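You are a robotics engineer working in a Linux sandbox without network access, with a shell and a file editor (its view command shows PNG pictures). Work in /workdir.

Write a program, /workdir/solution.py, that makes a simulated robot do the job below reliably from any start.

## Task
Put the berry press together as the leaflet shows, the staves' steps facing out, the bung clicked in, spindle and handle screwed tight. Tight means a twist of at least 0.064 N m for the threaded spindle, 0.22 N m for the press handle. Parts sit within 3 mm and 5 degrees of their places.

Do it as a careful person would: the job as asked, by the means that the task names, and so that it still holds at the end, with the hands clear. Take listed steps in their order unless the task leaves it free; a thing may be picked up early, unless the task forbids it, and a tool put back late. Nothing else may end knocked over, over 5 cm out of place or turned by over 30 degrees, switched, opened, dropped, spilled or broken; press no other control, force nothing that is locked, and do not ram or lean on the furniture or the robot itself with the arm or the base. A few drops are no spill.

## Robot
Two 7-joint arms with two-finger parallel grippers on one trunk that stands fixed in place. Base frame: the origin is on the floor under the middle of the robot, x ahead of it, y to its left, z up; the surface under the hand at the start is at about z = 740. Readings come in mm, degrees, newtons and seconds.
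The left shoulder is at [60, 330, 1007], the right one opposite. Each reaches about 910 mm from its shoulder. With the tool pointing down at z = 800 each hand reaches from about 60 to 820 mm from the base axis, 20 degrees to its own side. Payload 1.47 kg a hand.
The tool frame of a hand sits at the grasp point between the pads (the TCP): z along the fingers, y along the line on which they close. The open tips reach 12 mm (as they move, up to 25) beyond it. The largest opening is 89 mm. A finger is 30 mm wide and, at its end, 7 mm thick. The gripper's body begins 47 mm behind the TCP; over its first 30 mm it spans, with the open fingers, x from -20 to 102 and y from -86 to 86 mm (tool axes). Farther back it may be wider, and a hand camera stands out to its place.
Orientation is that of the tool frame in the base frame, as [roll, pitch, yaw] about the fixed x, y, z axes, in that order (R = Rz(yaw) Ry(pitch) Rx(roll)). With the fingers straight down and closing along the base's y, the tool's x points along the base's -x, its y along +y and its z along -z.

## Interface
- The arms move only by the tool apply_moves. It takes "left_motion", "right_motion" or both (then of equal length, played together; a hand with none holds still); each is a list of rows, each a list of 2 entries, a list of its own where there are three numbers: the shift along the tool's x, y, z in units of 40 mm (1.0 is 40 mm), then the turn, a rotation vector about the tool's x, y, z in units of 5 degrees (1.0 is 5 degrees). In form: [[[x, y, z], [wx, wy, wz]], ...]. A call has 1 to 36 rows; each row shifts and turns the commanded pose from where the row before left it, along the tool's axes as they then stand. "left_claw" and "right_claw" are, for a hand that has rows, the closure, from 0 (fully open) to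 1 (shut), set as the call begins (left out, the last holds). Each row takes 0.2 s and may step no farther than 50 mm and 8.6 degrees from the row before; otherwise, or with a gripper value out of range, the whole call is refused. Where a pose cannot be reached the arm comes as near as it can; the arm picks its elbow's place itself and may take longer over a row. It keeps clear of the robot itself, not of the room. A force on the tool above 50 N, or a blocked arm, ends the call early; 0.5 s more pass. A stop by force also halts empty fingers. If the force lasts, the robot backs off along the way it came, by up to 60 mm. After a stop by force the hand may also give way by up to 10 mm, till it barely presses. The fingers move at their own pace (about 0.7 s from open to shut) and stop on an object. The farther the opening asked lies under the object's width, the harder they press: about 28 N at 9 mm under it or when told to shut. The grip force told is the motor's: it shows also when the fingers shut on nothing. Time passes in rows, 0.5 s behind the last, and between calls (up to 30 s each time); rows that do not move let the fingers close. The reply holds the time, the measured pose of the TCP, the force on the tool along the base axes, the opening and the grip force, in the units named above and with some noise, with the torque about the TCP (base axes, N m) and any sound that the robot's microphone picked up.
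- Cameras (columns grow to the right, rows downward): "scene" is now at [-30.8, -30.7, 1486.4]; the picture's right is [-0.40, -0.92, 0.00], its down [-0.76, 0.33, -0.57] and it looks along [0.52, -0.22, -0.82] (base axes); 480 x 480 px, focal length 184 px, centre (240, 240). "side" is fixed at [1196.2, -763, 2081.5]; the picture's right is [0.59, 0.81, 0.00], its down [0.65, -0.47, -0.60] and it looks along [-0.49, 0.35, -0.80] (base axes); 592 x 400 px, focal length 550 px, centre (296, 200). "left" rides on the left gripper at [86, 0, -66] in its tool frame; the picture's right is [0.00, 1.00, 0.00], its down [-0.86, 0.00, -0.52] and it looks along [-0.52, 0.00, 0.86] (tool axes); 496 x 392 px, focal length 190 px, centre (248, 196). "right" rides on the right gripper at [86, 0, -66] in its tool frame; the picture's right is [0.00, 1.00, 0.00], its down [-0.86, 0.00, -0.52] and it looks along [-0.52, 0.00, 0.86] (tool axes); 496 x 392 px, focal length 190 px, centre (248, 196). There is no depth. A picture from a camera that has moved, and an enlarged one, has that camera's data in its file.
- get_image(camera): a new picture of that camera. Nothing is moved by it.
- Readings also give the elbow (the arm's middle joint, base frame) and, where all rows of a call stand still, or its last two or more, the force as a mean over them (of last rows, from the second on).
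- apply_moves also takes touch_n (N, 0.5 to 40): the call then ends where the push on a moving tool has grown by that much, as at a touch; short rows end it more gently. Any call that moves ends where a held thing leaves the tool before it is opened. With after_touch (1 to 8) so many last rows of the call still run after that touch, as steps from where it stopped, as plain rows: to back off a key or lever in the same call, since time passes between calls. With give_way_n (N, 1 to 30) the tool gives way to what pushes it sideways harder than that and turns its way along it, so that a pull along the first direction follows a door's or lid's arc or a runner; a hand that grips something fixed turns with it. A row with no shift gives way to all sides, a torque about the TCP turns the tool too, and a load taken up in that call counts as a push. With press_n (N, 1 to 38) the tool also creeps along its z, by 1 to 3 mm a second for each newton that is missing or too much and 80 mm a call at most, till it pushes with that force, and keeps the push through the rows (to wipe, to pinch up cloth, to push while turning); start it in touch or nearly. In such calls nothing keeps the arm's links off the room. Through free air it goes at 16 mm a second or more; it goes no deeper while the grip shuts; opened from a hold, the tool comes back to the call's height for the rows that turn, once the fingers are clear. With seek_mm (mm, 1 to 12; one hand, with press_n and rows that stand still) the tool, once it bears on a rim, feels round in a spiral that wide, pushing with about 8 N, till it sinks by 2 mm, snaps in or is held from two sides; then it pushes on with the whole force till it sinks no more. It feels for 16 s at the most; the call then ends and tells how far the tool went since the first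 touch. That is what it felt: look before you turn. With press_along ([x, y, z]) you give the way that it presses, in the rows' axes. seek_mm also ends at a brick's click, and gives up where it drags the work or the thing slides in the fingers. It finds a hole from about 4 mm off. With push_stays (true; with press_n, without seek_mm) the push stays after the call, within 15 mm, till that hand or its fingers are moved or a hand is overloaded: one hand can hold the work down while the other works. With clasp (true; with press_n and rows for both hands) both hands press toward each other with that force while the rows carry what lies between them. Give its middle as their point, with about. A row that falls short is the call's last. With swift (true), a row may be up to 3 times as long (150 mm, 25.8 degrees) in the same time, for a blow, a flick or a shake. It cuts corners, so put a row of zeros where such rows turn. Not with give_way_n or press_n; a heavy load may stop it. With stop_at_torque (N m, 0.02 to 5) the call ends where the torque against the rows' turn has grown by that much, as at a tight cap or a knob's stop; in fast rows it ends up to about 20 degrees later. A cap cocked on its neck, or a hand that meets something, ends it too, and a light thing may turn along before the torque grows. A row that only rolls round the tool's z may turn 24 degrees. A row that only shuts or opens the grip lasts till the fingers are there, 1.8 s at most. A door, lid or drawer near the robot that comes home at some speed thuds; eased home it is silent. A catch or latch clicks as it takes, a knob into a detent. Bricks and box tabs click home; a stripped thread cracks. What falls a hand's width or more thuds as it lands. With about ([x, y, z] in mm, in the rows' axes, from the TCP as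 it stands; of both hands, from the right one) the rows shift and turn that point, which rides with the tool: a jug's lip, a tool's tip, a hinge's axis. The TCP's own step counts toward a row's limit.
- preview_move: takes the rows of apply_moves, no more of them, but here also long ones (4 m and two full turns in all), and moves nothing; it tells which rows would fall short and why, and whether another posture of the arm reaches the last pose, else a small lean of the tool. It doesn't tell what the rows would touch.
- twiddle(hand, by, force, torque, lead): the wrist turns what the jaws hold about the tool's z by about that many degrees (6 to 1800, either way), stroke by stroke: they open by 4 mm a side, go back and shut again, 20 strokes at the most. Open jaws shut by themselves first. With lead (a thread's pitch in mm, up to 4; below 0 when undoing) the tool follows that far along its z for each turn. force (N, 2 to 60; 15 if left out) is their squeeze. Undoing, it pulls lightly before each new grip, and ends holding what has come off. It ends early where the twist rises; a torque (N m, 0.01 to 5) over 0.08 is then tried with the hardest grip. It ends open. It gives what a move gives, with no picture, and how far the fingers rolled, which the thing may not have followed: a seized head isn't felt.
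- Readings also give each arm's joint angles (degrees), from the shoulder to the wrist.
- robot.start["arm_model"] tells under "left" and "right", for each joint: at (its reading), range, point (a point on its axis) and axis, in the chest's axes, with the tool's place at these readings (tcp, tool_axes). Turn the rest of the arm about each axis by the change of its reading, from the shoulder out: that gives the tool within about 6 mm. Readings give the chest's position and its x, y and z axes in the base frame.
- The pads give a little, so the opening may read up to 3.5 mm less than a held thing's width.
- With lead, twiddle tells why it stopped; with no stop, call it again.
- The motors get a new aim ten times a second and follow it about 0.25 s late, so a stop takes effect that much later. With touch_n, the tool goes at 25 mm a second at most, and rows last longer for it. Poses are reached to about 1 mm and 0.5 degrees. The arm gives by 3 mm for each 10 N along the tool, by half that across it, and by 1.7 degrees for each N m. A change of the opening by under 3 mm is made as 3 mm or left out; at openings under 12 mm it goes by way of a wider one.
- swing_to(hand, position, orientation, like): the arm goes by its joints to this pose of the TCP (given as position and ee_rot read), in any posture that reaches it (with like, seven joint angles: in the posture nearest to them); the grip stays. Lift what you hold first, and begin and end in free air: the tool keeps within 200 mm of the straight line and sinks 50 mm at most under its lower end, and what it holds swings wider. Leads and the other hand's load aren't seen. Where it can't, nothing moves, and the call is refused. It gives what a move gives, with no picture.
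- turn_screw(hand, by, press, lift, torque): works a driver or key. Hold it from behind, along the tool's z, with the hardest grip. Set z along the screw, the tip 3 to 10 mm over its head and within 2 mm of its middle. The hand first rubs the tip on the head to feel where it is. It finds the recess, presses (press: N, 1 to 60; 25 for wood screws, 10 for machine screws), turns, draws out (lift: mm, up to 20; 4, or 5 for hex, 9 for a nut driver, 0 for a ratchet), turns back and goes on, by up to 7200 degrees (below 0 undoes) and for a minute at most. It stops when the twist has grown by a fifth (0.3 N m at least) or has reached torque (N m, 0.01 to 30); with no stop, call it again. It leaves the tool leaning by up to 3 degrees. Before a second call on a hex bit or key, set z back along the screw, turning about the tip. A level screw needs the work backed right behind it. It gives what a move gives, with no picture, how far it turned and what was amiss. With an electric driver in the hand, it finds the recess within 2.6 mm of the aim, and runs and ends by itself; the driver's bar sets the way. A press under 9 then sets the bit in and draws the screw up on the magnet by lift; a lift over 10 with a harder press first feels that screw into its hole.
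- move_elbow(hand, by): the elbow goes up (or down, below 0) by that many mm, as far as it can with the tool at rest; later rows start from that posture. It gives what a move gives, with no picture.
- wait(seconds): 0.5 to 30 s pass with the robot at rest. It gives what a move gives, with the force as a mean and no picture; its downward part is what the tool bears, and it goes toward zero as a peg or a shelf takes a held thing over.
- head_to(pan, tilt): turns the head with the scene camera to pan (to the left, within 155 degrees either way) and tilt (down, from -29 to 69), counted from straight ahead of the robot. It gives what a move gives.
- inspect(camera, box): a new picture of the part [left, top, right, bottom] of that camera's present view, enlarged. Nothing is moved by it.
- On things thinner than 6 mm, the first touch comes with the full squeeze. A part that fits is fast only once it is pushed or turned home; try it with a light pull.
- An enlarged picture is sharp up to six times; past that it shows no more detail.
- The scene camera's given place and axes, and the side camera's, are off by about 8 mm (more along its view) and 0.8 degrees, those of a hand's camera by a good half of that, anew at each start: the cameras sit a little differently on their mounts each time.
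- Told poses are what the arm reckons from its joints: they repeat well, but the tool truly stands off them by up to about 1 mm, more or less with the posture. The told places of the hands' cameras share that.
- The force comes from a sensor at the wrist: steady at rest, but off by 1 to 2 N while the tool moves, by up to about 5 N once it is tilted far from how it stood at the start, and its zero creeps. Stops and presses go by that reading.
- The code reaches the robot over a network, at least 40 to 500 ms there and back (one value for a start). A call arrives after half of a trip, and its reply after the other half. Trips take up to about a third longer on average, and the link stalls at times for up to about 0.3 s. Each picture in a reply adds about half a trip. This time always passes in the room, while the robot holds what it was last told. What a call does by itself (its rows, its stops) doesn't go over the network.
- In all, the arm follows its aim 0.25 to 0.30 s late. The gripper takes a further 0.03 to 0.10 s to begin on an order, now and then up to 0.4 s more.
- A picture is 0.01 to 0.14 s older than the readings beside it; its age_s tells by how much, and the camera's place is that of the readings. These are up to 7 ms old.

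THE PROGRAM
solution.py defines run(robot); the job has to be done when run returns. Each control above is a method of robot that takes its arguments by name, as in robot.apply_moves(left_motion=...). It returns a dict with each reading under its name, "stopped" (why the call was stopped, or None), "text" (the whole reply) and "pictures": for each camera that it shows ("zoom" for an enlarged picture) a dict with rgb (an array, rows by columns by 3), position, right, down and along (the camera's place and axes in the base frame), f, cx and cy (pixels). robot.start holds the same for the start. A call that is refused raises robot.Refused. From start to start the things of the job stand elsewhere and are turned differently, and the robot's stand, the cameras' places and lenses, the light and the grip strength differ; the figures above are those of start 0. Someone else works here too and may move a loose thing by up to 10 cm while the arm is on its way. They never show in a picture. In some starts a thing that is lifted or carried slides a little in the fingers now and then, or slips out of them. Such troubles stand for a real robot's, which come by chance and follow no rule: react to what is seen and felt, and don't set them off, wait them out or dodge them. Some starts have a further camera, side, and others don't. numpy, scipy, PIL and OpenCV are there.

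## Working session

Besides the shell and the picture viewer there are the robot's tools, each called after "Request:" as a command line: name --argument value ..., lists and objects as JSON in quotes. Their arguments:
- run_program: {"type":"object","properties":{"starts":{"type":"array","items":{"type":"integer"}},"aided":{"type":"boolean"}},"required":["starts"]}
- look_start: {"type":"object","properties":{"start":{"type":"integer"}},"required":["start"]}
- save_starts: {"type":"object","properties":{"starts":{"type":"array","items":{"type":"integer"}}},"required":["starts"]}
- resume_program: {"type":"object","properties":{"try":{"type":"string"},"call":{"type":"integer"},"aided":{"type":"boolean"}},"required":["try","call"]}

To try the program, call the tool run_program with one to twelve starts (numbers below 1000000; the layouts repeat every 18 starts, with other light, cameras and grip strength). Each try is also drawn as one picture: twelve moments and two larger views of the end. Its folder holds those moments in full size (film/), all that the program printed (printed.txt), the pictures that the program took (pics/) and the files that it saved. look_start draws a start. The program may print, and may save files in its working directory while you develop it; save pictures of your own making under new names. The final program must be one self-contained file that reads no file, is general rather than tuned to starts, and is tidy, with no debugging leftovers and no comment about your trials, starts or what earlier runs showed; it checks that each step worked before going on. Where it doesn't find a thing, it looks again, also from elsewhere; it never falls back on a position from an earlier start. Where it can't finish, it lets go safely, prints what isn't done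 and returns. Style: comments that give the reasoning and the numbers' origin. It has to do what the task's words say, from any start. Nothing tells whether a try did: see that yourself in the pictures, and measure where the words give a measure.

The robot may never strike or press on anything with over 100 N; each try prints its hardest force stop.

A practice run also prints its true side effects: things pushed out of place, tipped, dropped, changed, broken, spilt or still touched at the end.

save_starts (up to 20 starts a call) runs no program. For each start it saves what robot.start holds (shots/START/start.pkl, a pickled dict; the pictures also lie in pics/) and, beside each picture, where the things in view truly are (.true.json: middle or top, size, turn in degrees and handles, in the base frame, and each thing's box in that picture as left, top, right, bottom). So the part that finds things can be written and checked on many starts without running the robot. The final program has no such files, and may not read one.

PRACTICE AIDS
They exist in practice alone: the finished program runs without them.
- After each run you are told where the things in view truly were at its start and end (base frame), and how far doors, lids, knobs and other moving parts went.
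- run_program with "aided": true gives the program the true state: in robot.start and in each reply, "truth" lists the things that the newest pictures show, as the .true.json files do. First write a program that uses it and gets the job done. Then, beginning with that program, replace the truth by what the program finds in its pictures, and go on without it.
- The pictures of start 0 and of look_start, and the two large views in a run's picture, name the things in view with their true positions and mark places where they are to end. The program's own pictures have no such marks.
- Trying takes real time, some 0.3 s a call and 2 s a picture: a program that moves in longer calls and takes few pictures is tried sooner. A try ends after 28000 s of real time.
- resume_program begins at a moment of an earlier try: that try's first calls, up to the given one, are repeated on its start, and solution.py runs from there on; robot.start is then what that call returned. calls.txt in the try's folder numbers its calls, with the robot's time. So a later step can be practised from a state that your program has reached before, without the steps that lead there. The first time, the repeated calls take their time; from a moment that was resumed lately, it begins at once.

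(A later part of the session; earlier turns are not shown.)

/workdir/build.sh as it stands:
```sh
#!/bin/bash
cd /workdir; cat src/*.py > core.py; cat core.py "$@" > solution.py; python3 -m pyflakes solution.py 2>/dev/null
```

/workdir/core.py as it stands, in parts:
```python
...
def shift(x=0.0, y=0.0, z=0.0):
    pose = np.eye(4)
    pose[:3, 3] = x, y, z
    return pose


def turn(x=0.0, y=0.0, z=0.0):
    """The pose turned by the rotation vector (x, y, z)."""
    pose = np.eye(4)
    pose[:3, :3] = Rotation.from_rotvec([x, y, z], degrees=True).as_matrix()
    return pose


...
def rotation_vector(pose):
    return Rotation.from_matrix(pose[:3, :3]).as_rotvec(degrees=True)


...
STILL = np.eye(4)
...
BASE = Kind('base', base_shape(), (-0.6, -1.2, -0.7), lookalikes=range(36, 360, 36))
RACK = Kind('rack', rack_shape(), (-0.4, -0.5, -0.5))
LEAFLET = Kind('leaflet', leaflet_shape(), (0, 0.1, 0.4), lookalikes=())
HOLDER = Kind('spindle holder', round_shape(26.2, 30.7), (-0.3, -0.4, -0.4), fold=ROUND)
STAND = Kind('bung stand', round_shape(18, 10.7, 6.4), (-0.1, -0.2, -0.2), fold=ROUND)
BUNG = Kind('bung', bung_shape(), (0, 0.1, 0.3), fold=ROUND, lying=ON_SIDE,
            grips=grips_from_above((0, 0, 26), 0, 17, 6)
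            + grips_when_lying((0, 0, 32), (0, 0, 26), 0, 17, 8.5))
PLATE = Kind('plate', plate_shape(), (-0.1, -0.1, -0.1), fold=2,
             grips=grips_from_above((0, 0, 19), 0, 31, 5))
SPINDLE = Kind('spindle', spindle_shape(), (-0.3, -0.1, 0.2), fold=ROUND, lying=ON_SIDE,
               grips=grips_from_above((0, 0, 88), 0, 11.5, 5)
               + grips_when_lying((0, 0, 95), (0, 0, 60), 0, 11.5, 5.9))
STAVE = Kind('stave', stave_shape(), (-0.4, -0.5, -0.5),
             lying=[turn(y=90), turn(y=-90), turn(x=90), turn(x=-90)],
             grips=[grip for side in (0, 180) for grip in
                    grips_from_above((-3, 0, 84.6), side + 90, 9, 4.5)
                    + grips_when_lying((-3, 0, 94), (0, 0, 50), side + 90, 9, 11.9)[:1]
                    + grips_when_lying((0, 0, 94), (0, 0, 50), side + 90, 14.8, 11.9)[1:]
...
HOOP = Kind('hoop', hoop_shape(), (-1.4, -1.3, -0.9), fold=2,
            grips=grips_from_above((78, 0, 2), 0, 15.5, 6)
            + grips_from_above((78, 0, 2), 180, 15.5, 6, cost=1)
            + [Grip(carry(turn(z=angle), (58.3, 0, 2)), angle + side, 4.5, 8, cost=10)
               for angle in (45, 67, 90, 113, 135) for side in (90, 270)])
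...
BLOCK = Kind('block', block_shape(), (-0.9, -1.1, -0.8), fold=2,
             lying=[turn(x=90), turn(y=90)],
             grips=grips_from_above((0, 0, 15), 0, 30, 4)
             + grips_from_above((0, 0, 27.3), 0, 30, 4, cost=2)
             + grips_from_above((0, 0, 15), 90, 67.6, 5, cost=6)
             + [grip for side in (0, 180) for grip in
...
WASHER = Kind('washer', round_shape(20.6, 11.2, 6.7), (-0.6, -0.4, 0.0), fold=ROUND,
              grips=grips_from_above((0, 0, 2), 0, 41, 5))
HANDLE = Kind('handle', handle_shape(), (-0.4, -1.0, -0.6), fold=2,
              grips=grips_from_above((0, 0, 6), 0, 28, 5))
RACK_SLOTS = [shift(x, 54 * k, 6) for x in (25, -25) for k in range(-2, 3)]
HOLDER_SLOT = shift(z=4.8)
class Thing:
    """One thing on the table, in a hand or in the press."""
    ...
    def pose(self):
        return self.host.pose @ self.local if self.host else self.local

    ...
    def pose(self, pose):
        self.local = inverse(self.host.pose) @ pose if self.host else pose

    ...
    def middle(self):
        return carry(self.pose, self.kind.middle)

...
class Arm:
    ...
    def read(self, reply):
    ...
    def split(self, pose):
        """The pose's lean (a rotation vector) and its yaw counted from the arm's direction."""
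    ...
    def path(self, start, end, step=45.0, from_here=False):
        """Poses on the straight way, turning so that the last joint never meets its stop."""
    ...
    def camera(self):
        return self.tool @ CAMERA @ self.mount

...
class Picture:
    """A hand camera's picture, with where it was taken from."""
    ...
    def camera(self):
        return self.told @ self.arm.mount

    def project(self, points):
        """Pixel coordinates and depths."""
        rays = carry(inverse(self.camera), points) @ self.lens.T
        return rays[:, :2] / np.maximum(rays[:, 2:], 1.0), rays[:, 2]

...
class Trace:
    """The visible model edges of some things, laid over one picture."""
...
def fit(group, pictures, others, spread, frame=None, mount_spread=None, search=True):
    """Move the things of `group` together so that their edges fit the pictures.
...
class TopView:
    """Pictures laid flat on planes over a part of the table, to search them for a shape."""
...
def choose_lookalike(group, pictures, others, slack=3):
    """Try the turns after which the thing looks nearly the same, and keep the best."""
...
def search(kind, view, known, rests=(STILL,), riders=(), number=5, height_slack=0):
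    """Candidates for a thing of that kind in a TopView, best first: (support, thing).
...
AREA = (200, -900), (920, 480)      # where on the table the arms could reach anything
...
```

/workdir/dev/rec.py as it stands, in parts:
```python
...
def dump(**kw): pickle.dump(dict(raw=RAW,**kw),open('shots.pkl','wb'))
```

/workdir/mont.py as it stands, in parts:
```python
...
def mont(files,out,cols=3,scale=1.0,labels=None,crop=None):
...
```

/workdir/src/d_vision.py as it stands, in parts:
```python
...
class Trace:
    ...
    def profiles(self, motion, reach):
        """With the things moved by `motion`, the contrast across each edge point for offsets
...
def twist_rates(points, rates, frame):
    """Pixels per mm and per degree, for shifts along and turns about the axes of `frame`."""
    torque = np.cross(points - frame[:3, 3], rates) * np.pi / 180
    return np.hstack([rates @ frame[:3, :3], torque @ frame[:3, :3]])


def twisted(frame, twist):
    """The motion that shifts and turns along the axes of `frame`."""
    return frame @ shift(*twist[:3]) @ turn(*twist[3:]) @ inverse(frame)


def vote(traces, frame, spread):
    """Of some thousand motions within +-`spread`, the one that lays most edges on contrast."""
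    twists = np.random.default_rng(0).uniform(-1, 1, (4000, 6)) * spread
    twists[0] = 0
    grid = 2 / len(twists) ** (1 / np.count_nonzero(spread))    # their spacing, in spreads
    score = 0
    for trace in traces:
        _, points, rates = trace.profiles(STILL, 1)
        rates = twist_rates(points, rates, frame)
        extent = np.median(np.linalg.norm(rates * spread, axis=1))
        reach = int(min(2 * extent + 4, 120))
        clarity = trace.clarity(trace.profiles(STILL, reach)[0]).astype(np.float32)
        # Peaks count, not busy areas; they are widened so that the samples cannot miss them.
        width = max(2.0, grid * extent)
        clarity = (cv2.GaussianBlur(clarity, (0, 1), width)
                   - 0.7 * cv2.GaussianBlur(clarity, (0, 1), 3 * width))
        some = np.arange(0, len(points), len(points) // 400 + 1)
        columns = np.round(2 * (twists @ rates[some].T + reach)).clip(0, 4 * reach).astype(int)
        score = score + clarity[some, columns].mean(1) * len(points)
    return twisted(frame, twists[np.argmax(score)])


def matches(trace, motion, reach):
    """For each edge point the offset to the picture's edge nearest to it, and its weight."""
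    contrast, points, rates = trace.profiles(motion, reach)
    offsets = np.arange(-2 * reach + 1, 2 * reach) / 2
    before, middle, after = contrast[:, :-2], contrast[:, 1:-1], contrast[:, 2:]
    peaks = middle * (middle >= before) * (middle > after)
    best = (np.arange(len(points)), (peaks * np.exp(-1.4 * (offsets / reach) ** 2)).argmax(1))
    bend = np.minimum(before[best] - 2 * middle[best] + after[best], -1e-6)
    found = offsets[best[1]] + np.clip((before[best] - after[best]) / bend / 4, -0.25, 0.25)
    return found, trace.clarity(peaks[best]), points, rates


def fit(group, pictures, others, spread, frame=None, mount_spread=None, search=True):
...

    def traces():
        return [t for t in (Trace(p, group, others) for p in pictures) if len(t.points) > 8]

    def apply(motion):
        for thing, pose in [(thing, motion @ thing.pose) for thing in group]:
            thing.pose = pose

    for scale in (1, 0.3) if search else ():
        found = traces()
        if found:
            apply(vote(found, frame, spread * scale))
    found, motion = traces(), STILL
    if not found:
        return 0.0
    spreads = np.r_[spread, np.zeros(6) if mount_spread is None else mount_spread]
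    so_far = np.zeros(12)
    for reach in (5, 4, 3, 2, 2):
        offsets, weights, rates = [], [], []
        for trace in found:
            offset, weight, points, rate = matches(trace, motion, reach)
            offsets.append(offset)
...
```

```bash
cd /workdir && cat > dev/off.py <<'EOF'
import sys,pickle,glob,json,time
sys.path.insert(0,'/workdir')
from core import *
import core
np.set_printoptions(suppress=True,linewidth=200,precision=2)
class FA:
    def __init__(s): s.mount=STILL; s.opening=88.8; s.table_colour=None; s.side='right'
def load(path):
    D=pickle.load(open(path+'/shots.pkl','rb'))
    arms={'left':FA(),'right':FA()};P=[]
    for r in D['raw']:
        a=arms[r['side']];a.opening=r['opening'];p=Picture(a,r['data']);p.raw=r;P.append(p)
        if r['table'] is not None:a.table_colour=r['table']
        a.mount=r['mount']
    return D,arms,P
def truth(n):
    T={}
    for f in glob.glob('/workdir/shots/%d/pics/*.true.json'%(n%18)):
        for t in json.load(open(f))['things']: T[(t['name'],tuple(t['centre']))]=t
    return list(T.values())
def overlay(p,things,others=(),scale=1):
    im=np.ascontiguousarray(p.raw['data']['rgb']).copy()
    if scale!=1: im=cv2.resize(im,None,fx=scale,fy=scale,interpolation=cv2.INTER_CUBIC)
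    for t in things:
        tr=Trace(p,[t],list(others) or list(things))
        if len(tr.points):
            for u,v in p.project(tr.points)[0]:
                u,v=int(round((u+.5)*scale-.5)),int(round((v+.5)*scale-.5))
                if 0<=v<im.shape[0] and 0<=u<im.shape[1]: im[v,u]=(0,255,0)
    return im
RUNS=sorted(glob.glob('/workdir/runs/021_*'),key=lambda s:int(s.split('start')[-1]))
def num(r): return int(r.split('start')[-1])
EOF
cat > dev/t_cal.py <<'EOF'
from off import *
for r in RUNS+glob.glob('/workdir/runs/020_*'):
    t0=time.time()
    D,arms,P=load(r);arm=arms['right'];arm.mount=STILL
    found=search(BASE,TopView([P[0]],*AREA),[],number=3,height_slack=25)
    base=found[0][1];known=base.pose;places=[];pics=P[1:6];sc=[]
    for p in pics:
        base.pose=known
        sc.append(fit([base],[p],[base],(24,24,24,0,0,5)));places.append(base.pose[:3,3])
    rates=np.vstack([np.c_[np.eye(3),-p.camera[:3,:3]] for p in pics])
    sol=np.linalg.lstsq(rates,np.concatenate(places),rcond=None)[0]
    print(num(r),round(found[0][0],2),known[:3,3],np.round(sc,2),np.array(places)[:,2],np.linalg.norm((rates@sol-np.concatenate(places)).reshape(-1,3),axis=1),round(time.time()-t0,1))
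EOF
cd dev && python3 t_cal.py
```

```text
1 0.64 [ 452.29 -249.86  731.97] [0.56 0.71 0.78 0.62 0.78] [730.72 744.53 744.47 733.84 744.66] [7.97 4.53 4.31 5.04 4.48] 3.6
2 0.66 [ 563.97 -247.55  726.87] [0.58 0.79 0.76 0.61 0.69] [728.96 739.   740.08 732.82 739.13] [8.49 4.34 4.46 4.76 4.53] 3.5
3 0.67 [ 510.18 -248.4   720.51] [0.72 0.8  0.75 0.63 0.77] [735.36 734.58 735.2  726.08 734.94] [1.93 1.82 2.24 7.69 2.25] 3.5
5 0.6 [ 499.3  -303.47  717.69] [0.58 0.77 0.76 0.75 0.76] [719.27 732.93 731.95 729.69 732.87] [8.33 2.23 2.13 2.36 2.14] 4.0
6 0.57 [ 610.83 -146.07  734.74] [0.54 0.73 0.72 0.6  0.7 ] [728.76 742.05 742.27 731.63 741.66] [8.57 4.88 4.89 5.72 4.65] 4.3
7 0.62 [ 505.26 -145.45  725.06] [0.6  0.68 0.77 0.62 0.76] [725.35 737.72 737.08 727.12 737.65] [7.52 4.79 3.98 5.81 4.7 ] 4.3
8 0.67 [ 506.57 -195.45  714.56] [0.58 0.79 0.74 0.62 0.76] [716.19 730.1  730.19 720.33 730.49] [8.97 4.52 4.75 5.14 4.88] 4.1
9 0.57 [ 556.98 -143.8   731.73] [0.54 0.76 0.76 0.61 0.75] [725.57 739.73 739.58 729.29 739.79] [8.64 4.69 4.49 5.18 4.83] 3.7
12 0.67 [ 558.03 -197.48  722.89] [0.58 0.78 0.72 0.63 0.74] [734.12 738.37 738.21 728.69 738.76] [1.59 2.76 2.48 6.74 3.09] 3.2
13 0.63 [ 452.21 -196.14  724.68] [0.61 0.79 0.77 0.61 0.79] [727.39 740.36 739.93 729.52 739.98] [7.27 4.51 4.13 5.17 4.1 ] 3.7
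0 0.6 [ 454.27 -243.8   724.25] [0.58 0.79 0.75 0.74 0.77] [725.59 736.23 735.99 736.49 736.47] [8.56 2.1  1.94 2.62 2.35] 3.6
22 0.55 [ 501.37 -147.92  727.01] [0.73 0.75 0.73 0.6  0.71] [733.49 736.84 736.02 723.01 736.81] [2.13 2.48 2.36 8.6  2.3 ] 3.7
```

```bash
cd /workdir && python3 - <<'EOF'
s=open('src/d_vision.py').read()
old=s[s.index('def vote('):s.index('def matches(')]
new='''def vote(traces, frame, spread):
    """Of some thousand motions within +-`spread`, the one that lays most edges on contrast.
    Also returns the spread that is left, or None once that is down to a few pixels."""
    twists = np.random.default_rng(0).uniform(-1, 1, (4000, 6)) * spread
    twists[0] = 0
    grid = 2 / len(twists) ** (1 / np.count_nonzero(spread))    # their spacing, in spreads
    score, all_rates = 0, []
    for trace in traces:
        _, points, rates = trace.profiles(STILL, 1)
        rates = twist_rates(points, rates, frame)
        all_rates.append(rates)
        extent = np.median(np.linalg.norm(rates * spread, axis=1))
        reach = int(min(2 * extent + 4, 120))
        clarity = trace.clarity(trace.profiles(STILL, reach)[0]).astype(np.float32)
        # Peaks count, not busy areas; they are widened so that the samples cannot miss them.
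        width = max(2.0, grid * extent)
        clarity = (cv2.GaussianBlur(clarity, (0, 1), width)
                   - 0.7 * cv2.GaussianBlur(clarity, (0, 1), 3 * width))
        some = np.arange(0, len(points), len(points) // 400 + 1)
        columns = np.round(2 * (twists @ rates[some].T + reach)).clip(0, 4 * reach).astype(int)
        score = score + clarity[some, columns].mean(1) * len(points)
    # A freedom that moves the edges little, such as depth, is narrowed down less.
    leverage = np.sqrt((np.vstack(all_rates) ** 2).mean(0)) + 1e-9
    pixels = 0.35 * (leverage * spread).max()
    left = np.minimum(spread, pixels / leverage) if pixels > 2 else None
    return twisted(frame, twists[np.argmax(score)]), left


'''
s=s.replace(old,new)
s=s.replace('''    for scale in (1, 0.3) if search else ():
        found = traces()
        if found:
            apply(vote(found, frame, spread * scale))
    found, motion = traces(), STILL
''','''    found, left = traces(), spread if search else None
    while found and left is not None:
        motion, left = vote(found, frame, left)
        apply(motion)
        found = traces()
    motion = STILL
''')
open('src/d_vision.py','w').write(s)
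EOF
./build.sh; cd dev && python3 t_cal.py
```

```text
1 0.64 [ 452.26 -249.88  731.82] [0.72 0.79 0.78 0.74 0.79] [742.86 744.51 744.47 743.79 744.67] [1.01 0.55 0.2  0.3  0.22] 4.7
2 0.67 [ 563.96 -247.53  726.86] [0.72 0.8  0.76 0.74 0.78] [741.34 739.   740.08 742.96 739.05] [1.03 0.09 0.55 0.68 0.28] 4.5
3 0.67 [ 510.18 -248.4   720.51] [0.72 0.8  0.75 0.74 0.77] [735.36 734.57 735.2  736.46 734.94] [0.75 0.22 0.36 0.56 0.33] 4.6
5 0.6 [ 499.29 -303.46  717.73] [0.72 0.77 0.76 0.74 0.77] [728.74 732.93 731.95 729.7  732.87] [0.95 0.41 0.39 0.24 0.33] 2.9
6 0.57 [ 610.78 -146.12  734.83] [0.72 0.73 0.72 0.6  0.7 ] [742.05 742.07 742.27 731.64 741.65] [2.47 2.36 2.39 8.5  2.14] 3.5
7 0.63 [ 505.36 -145.51  725.12] [0.71 0.79 0.77 0.73 0.76] [737.01 737.67 737.08 737.65 737.65] [0.84 0.51 0.59 0.14 0.44] 3.5
8 0.67 [ 506.52 -195.46  714.62] [0.71 0.79 0.74 0.73 0.76] [729.12 730.11 730.18 730.55 730.48] [1.18 0.13 0.37 0.42 0.42] 3.6
9 0.57 [ 556.99 -143.75  731.66] [0.74 0.76 0.76 0.74 0.75] [738.27 739.73 739.58 739.37 739.81] [1.03 0.32 0.23 0.14 0.43] 3.6
12 0.67 [ 558.   -197.5   722.96] [0.72 0.79 0.73 0.75 0.74] [737.88 738.37 738.21 738.82 738.76] [1.06 0.43 0.42 0.44 0.41] 3.8
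13 0.62 [ 452.18 -196.14  724.74] [0.71 0.79 0.77 0.73 0.79] [738.61 740.36 739.93 739.48 739.98] [0.79 0.44 0.15 0.31 0.13] 4.6
0 0.61 [ 454.28 -243.79  724.41] [0.72 0.79 0.75 0.74 0.77] [735.35 736.23 736.   736.48 736.47] [0.99 0.22 0.27 0.4  0.48] 4.7
22 0.55 [ 501.35 -147.88  726.88] [0.53 0.75 0.73 0.73 0.71] [724.53 736.84 736.02 733.12 736.83] [7.32 2.25 2.14 1.61 2.1 ] 4.6
```

```bash
cd /workdir && cat > dev/t_cal2.py <<'EOF'
from off import *
out={}
for r in RUNS+glob.glob('/workdir/runs/020_*'):
    t0=time.time()
    D,arms,P=load(r);arm=arms['right'];arm.mount=STILL
    found=search(BASE,TopView([P[0]],*AREA),[],number=3,height_slack=25)
    base=found[0][1];known=base.pose;places=[];pics=P[1:6];sc=[]
    for p in pics:
        base.pose=known
        sc.append(fit([base],[p],[base],(24,24,24,0,0,5)));places.append(base.pose[:3,3])
    rates=np.vstack([np.c_[np.eye(3),-p.camera[:3,:3]] for p in pics])
    sol=np.linalg.lstsq(rates,np.concatenate(places),rcond=None)[0]
    base.pose=shift(*sol[:3]-base.pose[:3,3])@base.pose;arm.mount=shift(*sol[3:])
    fit([base],pics,[base],(3,3,3,0,0,2),mount_spread=(3,3,3,1,1,1),search=False)
    choose_lookalike([base],pics,[base],1)
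    for k in range(5):
        s=fit([base],pics+(P[6:] if k>1 else []),[base],(3,3,3,0,0,2),mount_spread=(3,3,3,1,1,1),search=False)
        if k in(1,2,4):print(num(r),k,round(s,2),base.pose[:3,3],rotation_vector(turn(z=180)@base.pose)[2].round(2),arm.mount[:3,3],rotation_vector(arm.mount))
    out[r]=(base.pose,arm.mount)
pickle.dump(out,open('cal.pkl','wb'))
EOF
cd dev && time python3 t_cal2.py
```

```text
1 1 0.85 [ 454.69 -250.48  740.16] -0.47 [ 3.36 -3.07  3.56] [-0.1  -0.47  0.76]
1 2 0.77 [ 454.7  -250.49  740.06] 0.0 [ 3.35 -3.49  3.71] [-0.18 -0.46  0.31]
1 4 0.77 [ 454.7  -250.49  740.06] 0.01 [ 3.35 -3.52  3.72] [-0.18 -0.46  0.3 ]
2 1 0.84 [ 555.35 -251.29  738.81] 0.33 [2.43 3.89 3.72] [-0.31  0.11 -0.1 ]
2 2 0.77 [ 555.28 -251.23  738.88] -0.04 [3.32 3.61 4.04] [-0.38 -0.09  0.27]
2 4 0.77 [ 555.28 -251.23  738.88] -0.04 [3.33 3.6  4.04] [-0.38 -0.09  0.27]
3 1 0.85 [ 505.83 -250.13  739.42] -0.31 [ 1.03  2.12 -3.22] [-0.26  0.05  0.48]
3 2 0.76 [ 505.82 -250.18  739.4 ] -0.05 [ 1.56  1.7  -3.08] [-0.35 -0.05  0.23]
3 4 0.76 [ 505.82 -250.18  739.4 ] -0.05 [ 1.57  1.7  -3.09] [-0.35 -0.05  0.23]
5 1 0.85 [ 505.09 -300.96  738.82] -0.37 [ 0.1  -2.11 -9.08] [ 0.19 -0.1  -0.5 ]
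5 2 0.79 [ 505.06 -300.94  738.86] -0.05 [ 0.27 -2.13 -9.02] [ 0.18 -0.13 -0.8 ]
5 4 0.78 [ 505.06 -300.94  738.85] -0.05 [ 0.26 -2.13 -9.  ] [ 0.18 -0.13 -0.8 ]
6 1 0.81 [ 605.41 -149.46  740.34] 0.01 [-1.27 -2.    2.21] [-0.58  0.26  0.29]
6 2 0.74 [ 605.4  -149.39  740.55] 0.04 [-1.4  -1.33  1.88] [-0.45  0.28  0.28]
6 4 0.74 [ 605.4  -149.39  740.57] 0.04 [-1.4  -1.3   1.85] [-0.44  0.28  0.27]
7 1 0.84 [ 504.78 -150.21  738.21] 0.04 [-0.73  1.12 -0.5 ] [ 0.05  0.39 -0.06]
7 2 0.78 [ 504.8  -150.27  738.17] 0.1 [-0.76  0.53 -0.26] [-0.07  0.4  -0.13]
7 4 0.78 [ 504.8  -150.27  738.17] 0.1 [-0.76  0.53 -0.26] [-0.07  0.4  -0.13]
8 1 0.84 [ 505.   -199.28  739.66] -0.03 [ 0.48  2.67 -9.21] [-0.04  0.26 -0.26]
8 2 0.74 [ 505.04 -199.31  739.58] -0.0 [-0.03  2.43 -8.89] [-0.08  0.36 -0.29]
8 4 0.74 [ 505.04 -199.31  739.57] -0.0 [-0.12  2.46 -8.95] [-0.08  0.38 -0.29]
9 1 0.84 [ 555.52 -149.25  739.44] -0.26 [ 1.73 -0.49 -0.07] [-0.03  0.24  0.23]
9 2 0.76 [ 555.56 -149.28  739.36] -0.04 [ 1.53 -0.76  0.06] [-0.08  0.29  0.04]
9 4 0.76 [ 555.57 -149.28  739.36] -0.02 [ 1.48 -0.78  0.08] [-0.08  0.3   0.03]
12 1 0.85 [ 554.8  -198.97  739.34] -0.25 [ 3.75 -0.08 -0.73] [-0.12 -0.59  0.17]
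12 2 0.76 [ 554.87 -199.07  739.08] 0.1 [ 3.26 -1.09 -0.07] [-0.3  -0.49 -0.13]
12 4 0.76 [ 554.88 -199.07  739.06] 0.1 [ 3.12 -1.14 -0.03] [-0.31 -0.46 -0.14]
13 1 0.85 [ 454.72 -200.1   739.99] -0.08 [ 3.99 -1.81 -0.62] [-0.11 -0.28  0.05]
13 2 0.77 [ 454.75 -200.12  740.05] -0.03 [ 3.62 -1.73 -0.3 ] [-0.09 -0.21  0.02]
13 4 0.77 [ 454.75 -200.12  740.05] -0.03 [ 3.61 -1.73 -0.3 ] [-0.09 -0.21  0.02]
0 1 0.83 [ 454.29 -250.32  739.3 ] -0.36 [ 5.12  1.41 -2.91] [ 0.01  0.14 -0.23]
0 2 0.72 [ 454.41 -250.41  738.94] 0.03 [ 4.53  0.43 -2.32] [-0.16  0.27 -0.59]
0 4 0.72 [ 454.41 -250.41  738.93] 0.04 [ 4.51  0.43 -2.3 ] [-0.16  0.28 -0.6 ]
22 1 0.81 [ 504.38 -148.87  740.07] -1.05 [ 3.14 -2.2  -6.25] [ 0.21 -0.52  0.49]
22 2 0.69 [ 504.46 -148.9   739.84] -0.26 [ 2.46 -2.6  -5.97] [ 0.15 -0.37 -0.23]
22 4 0.71 [ 504.52 -148.94  739.66] 0.09 [ 1.14 -3.07 -5.7 ] [ 0.08 -0.1  -0.51]
real	1m2.401s
user	1m8.404s
sys	0m0.451s
```

```bash
cd /workdir && cat > dev/t_det.py <<'EOF'
from off import *
cal=pickle.load(open('cal.pkl','rb'))
NAMES={HOOP:'steel hoop',PLATE:'pressing plate',BLOCK:'spacer block',WASHER:'iron pressure washer',HOLDER:'threaded spindle',RACK:'oak stave'}
sel=[int(a) for a in sys.argv[1:]]
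res={}
for r in RUNS:
    if sel and num(r) not in sel: continue
    D,arms,P=load(r);arm=arms['right'];base=Thing(BASE,cal[r][0]);arm.mount=cal[r][1]
    T=truth(num(r));known=[base];S=P[6:]
    print('== start',num(r))
    for kind,count,rests,riders in [(RACK,1,(STILL,),[(STAVE,s) for s in RACK_SLOTS]),(LEAFLET,1,(STILL,),()),(HOOP,1,(STILL,),()),(HANDLE,1,(STILL,),()),(BLOCK,2,(STILL,),()),(HOLDER,1,(STILL,),[(SPINDLE,HOLDER_SLOT)]),(PLATE,1,(STILL,),()),(WASHER,1,(STILL,),()),(STAND,1,(STILL,),()),(BUNG,1,BUNG.rests[1:],())]:
        t0=time.time()
        view=TopView(S,*AREA,known)
        f=search(kind,view,known,rests,riders,number=4)
        err=''
        if kind in NAMES:
            c=np.array([t['centre'][:2] for t in T if t['name']==NAMES[kind]])
            if kind is RACK:c=c.mean(0)[None]
            err=[np.linalg.norm(c-x[1].middle[:2],axis=1).min().round(1) for x in f[:count]]
        print('%-14s'%kind.name,round(time.time()-t0,1),np.array(err),' | '.join('%.2f %s %s'%(x[0],x[1].middle[:2].round(),x[2]) for x in f[:3]))
        for x in f[:count]:known+=[x[1]]+x[1].riders
    res[r]=[(t.kind.name,t.pose) for t in known]
    from mont import mont
    mont([overlay(S[i],known) for i in (0,1,4,5,6,7,8,10,11)],'/workdir/m.png',3,0.75)
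EOF
cd dev && time python3 t_det.py 1 12
```

```text
== start 1
rack           16.6 [0.4] 0.76 [403.  48.] [-0.33 -0.42 -0.47] | 0.65 [409. 102.] [-0.3  -0.4  -0.43] | 0.64 [397.  -6.] [-0.29 -0.39 -0.42]
leaflet        11.8  0.73 [569. 306.] [-0.03 -0.01  0.08] | 0.73 [526. 307.] [-0.07 -0.06  0.02] | 0.72 [515. 306.] [-0.06 -0.04  0.05]
hoop           5.3 [0.4] 0.73 [ 467. -511.] [-1.01 -1.   -0.96] | 0.43 [ 470. -521.] [-0.29 -0.3  -0.27] | 0.41 [ 459. -516.] [-0.45 -0.46 -0.42]
handle         5.1  0.84 [ 287. -320.] [-0.38 -0.89 -0.79] | 0.44 [ 652. -203.] [-0.09 -0.04  0.11] | 0.42 [ 286. -533.] [ 0.   -0.    0.02]
block          1.8 [1.3 1.7] 0.66 [267.   7.] [-0.9  -1.14 -1.3 ] | 0.64 [634. 120.] [-0.55 -0.68 -0.74] | 0.56 [270.  13.] [-0.55 -0.71 -0.78]
spindle holder 1.0 [0.9] 0.78 [ 379. -650.] [-0.31 -0.44 -0.54] | 0.40 [ 640. -391.] [-0.19 -0.11  0.1 ] | 0.37 [ 296. -552.] [-0.13 -0.13 -0.16]
plate          3.5 [0.6] 0.78 [ 292. -537.] [-0.09 -0.07 -0.05] | 0.46 [ 300. -543.] [-0.1  -0.1  -0.09] | 0.37 [ 669. -241.] [-0.57 -0.74 -0.68]
washer         0.6 [0.1] 0.84 [ 467. -638.] [-0.35 -0.31 -0.18] | 0.48 [ 306. -135.] [-0.04 -0.08 -0.08] | 0.37 [ 466. -624.] [-0.22 -0.12 -0.09]
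bung stand     0.6  0.73 [ 304. -132.] [-0.1  -0.17 -0.17] | 0.44 [ 308. -142.] [-0.04 -0.08 -0.07] | 0.44 [ 671. -264.] [-0.64 -0.87 -0.89]
bung           2.5  0.54 [ 383. -386.] [-0.    0.05  0.13] | 0.45 [ 646. -258.] [-0.12 -0.06  0.11] | 0.43 [ 646. -243.] [-0.13 -0.08  0.03]
== start 12
rack           19.3 [1.4] 0.86 [606. 119.] [-0.3  -0.39 -0.45] | 0.72 [616. 173.] [-0.13 -0.2  -0.22] | 0.70 [596.  66.] [-0.04 -0.07 -0.11]
leaflet        13.0  0.42 [668. -85.] [0.01 0.09 0.23] | 0.38 [ 662. -133.] [0.08 0.13 0.18] | 0.32 [667. -98.] [0.02 0.11 0.22]
hoop           4.6 [1.1] 0.70 [ 788. -522.] [-1.48 -1.47 -1.41] | 0.41 [ 779. -528.] [-0.68 -0.66 -0.65] | 0.41 [ 776. -521.] [-0.33 -0.32 -0.34]
handle         3.2  0.88 [ 385. -240.] [-0.36 -0.75 -0.73] | 0.38 [723. 442.] [-0.01  0.01  0.05] | 0.38 [579. 471.] [-0.09 -0.08 -0.03]
block          1.3 [1.8 1.3] 0.90 [383.  96.] [-0.44 -0.54 -0.6 ] | 0.87 [496. 146.] [-0.29 -0.35 -0.35] | 0.63 [258.  85.] [-1.03 -0.85 -0.58]
spindle holder 0.5 [1.1] 0.77 [ 590. -593.] [-0.33 -0.42 -0.52] | 0.42 [ 764. -235.] [-0.59 -0.67 -0.55] | 0.42 [ 770. -224.] [-0.7  -0.91 -0.82]
plate          2.4 [0.4] 0.77 [ 382. -439.] [-0.1  -0.1  -0.14] | 0.42 [ 273. -541.] [-0.52 -0.52 -0.46] | 0.40 [247.  86.] [-0.79 -0.65 -0.44]
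washer         0.5 [1.1] 0.84 [ 682. -347.] [-0.23 -0.16 -0.04] | 0.50 [403. -88.] [ 0.   -0.05 -0.11] | 0.39 [229.  92.] [-0.4  -0.36 -0.17]
bung stand     0.3  0.87 [404. -84.] [-0.15 -0.2  -0.27] | 0.47 [808.  56.] [-0.22 -0.28 -0.19] | 0.42 [407. -96.] [ 0.02 -0.01 -0.05]
bung           1.8  0.56 [496.  44.] [0.15 0.22 0.29] | 0.47 [ 247. -548.] [-0.56 -0.57 -0.51] | 0.46 [ 227. -314.] [-0.58 -0.59 -0.5 ]
real	1m38.792s
user	1m42.470s
sys	0m3.685s
```

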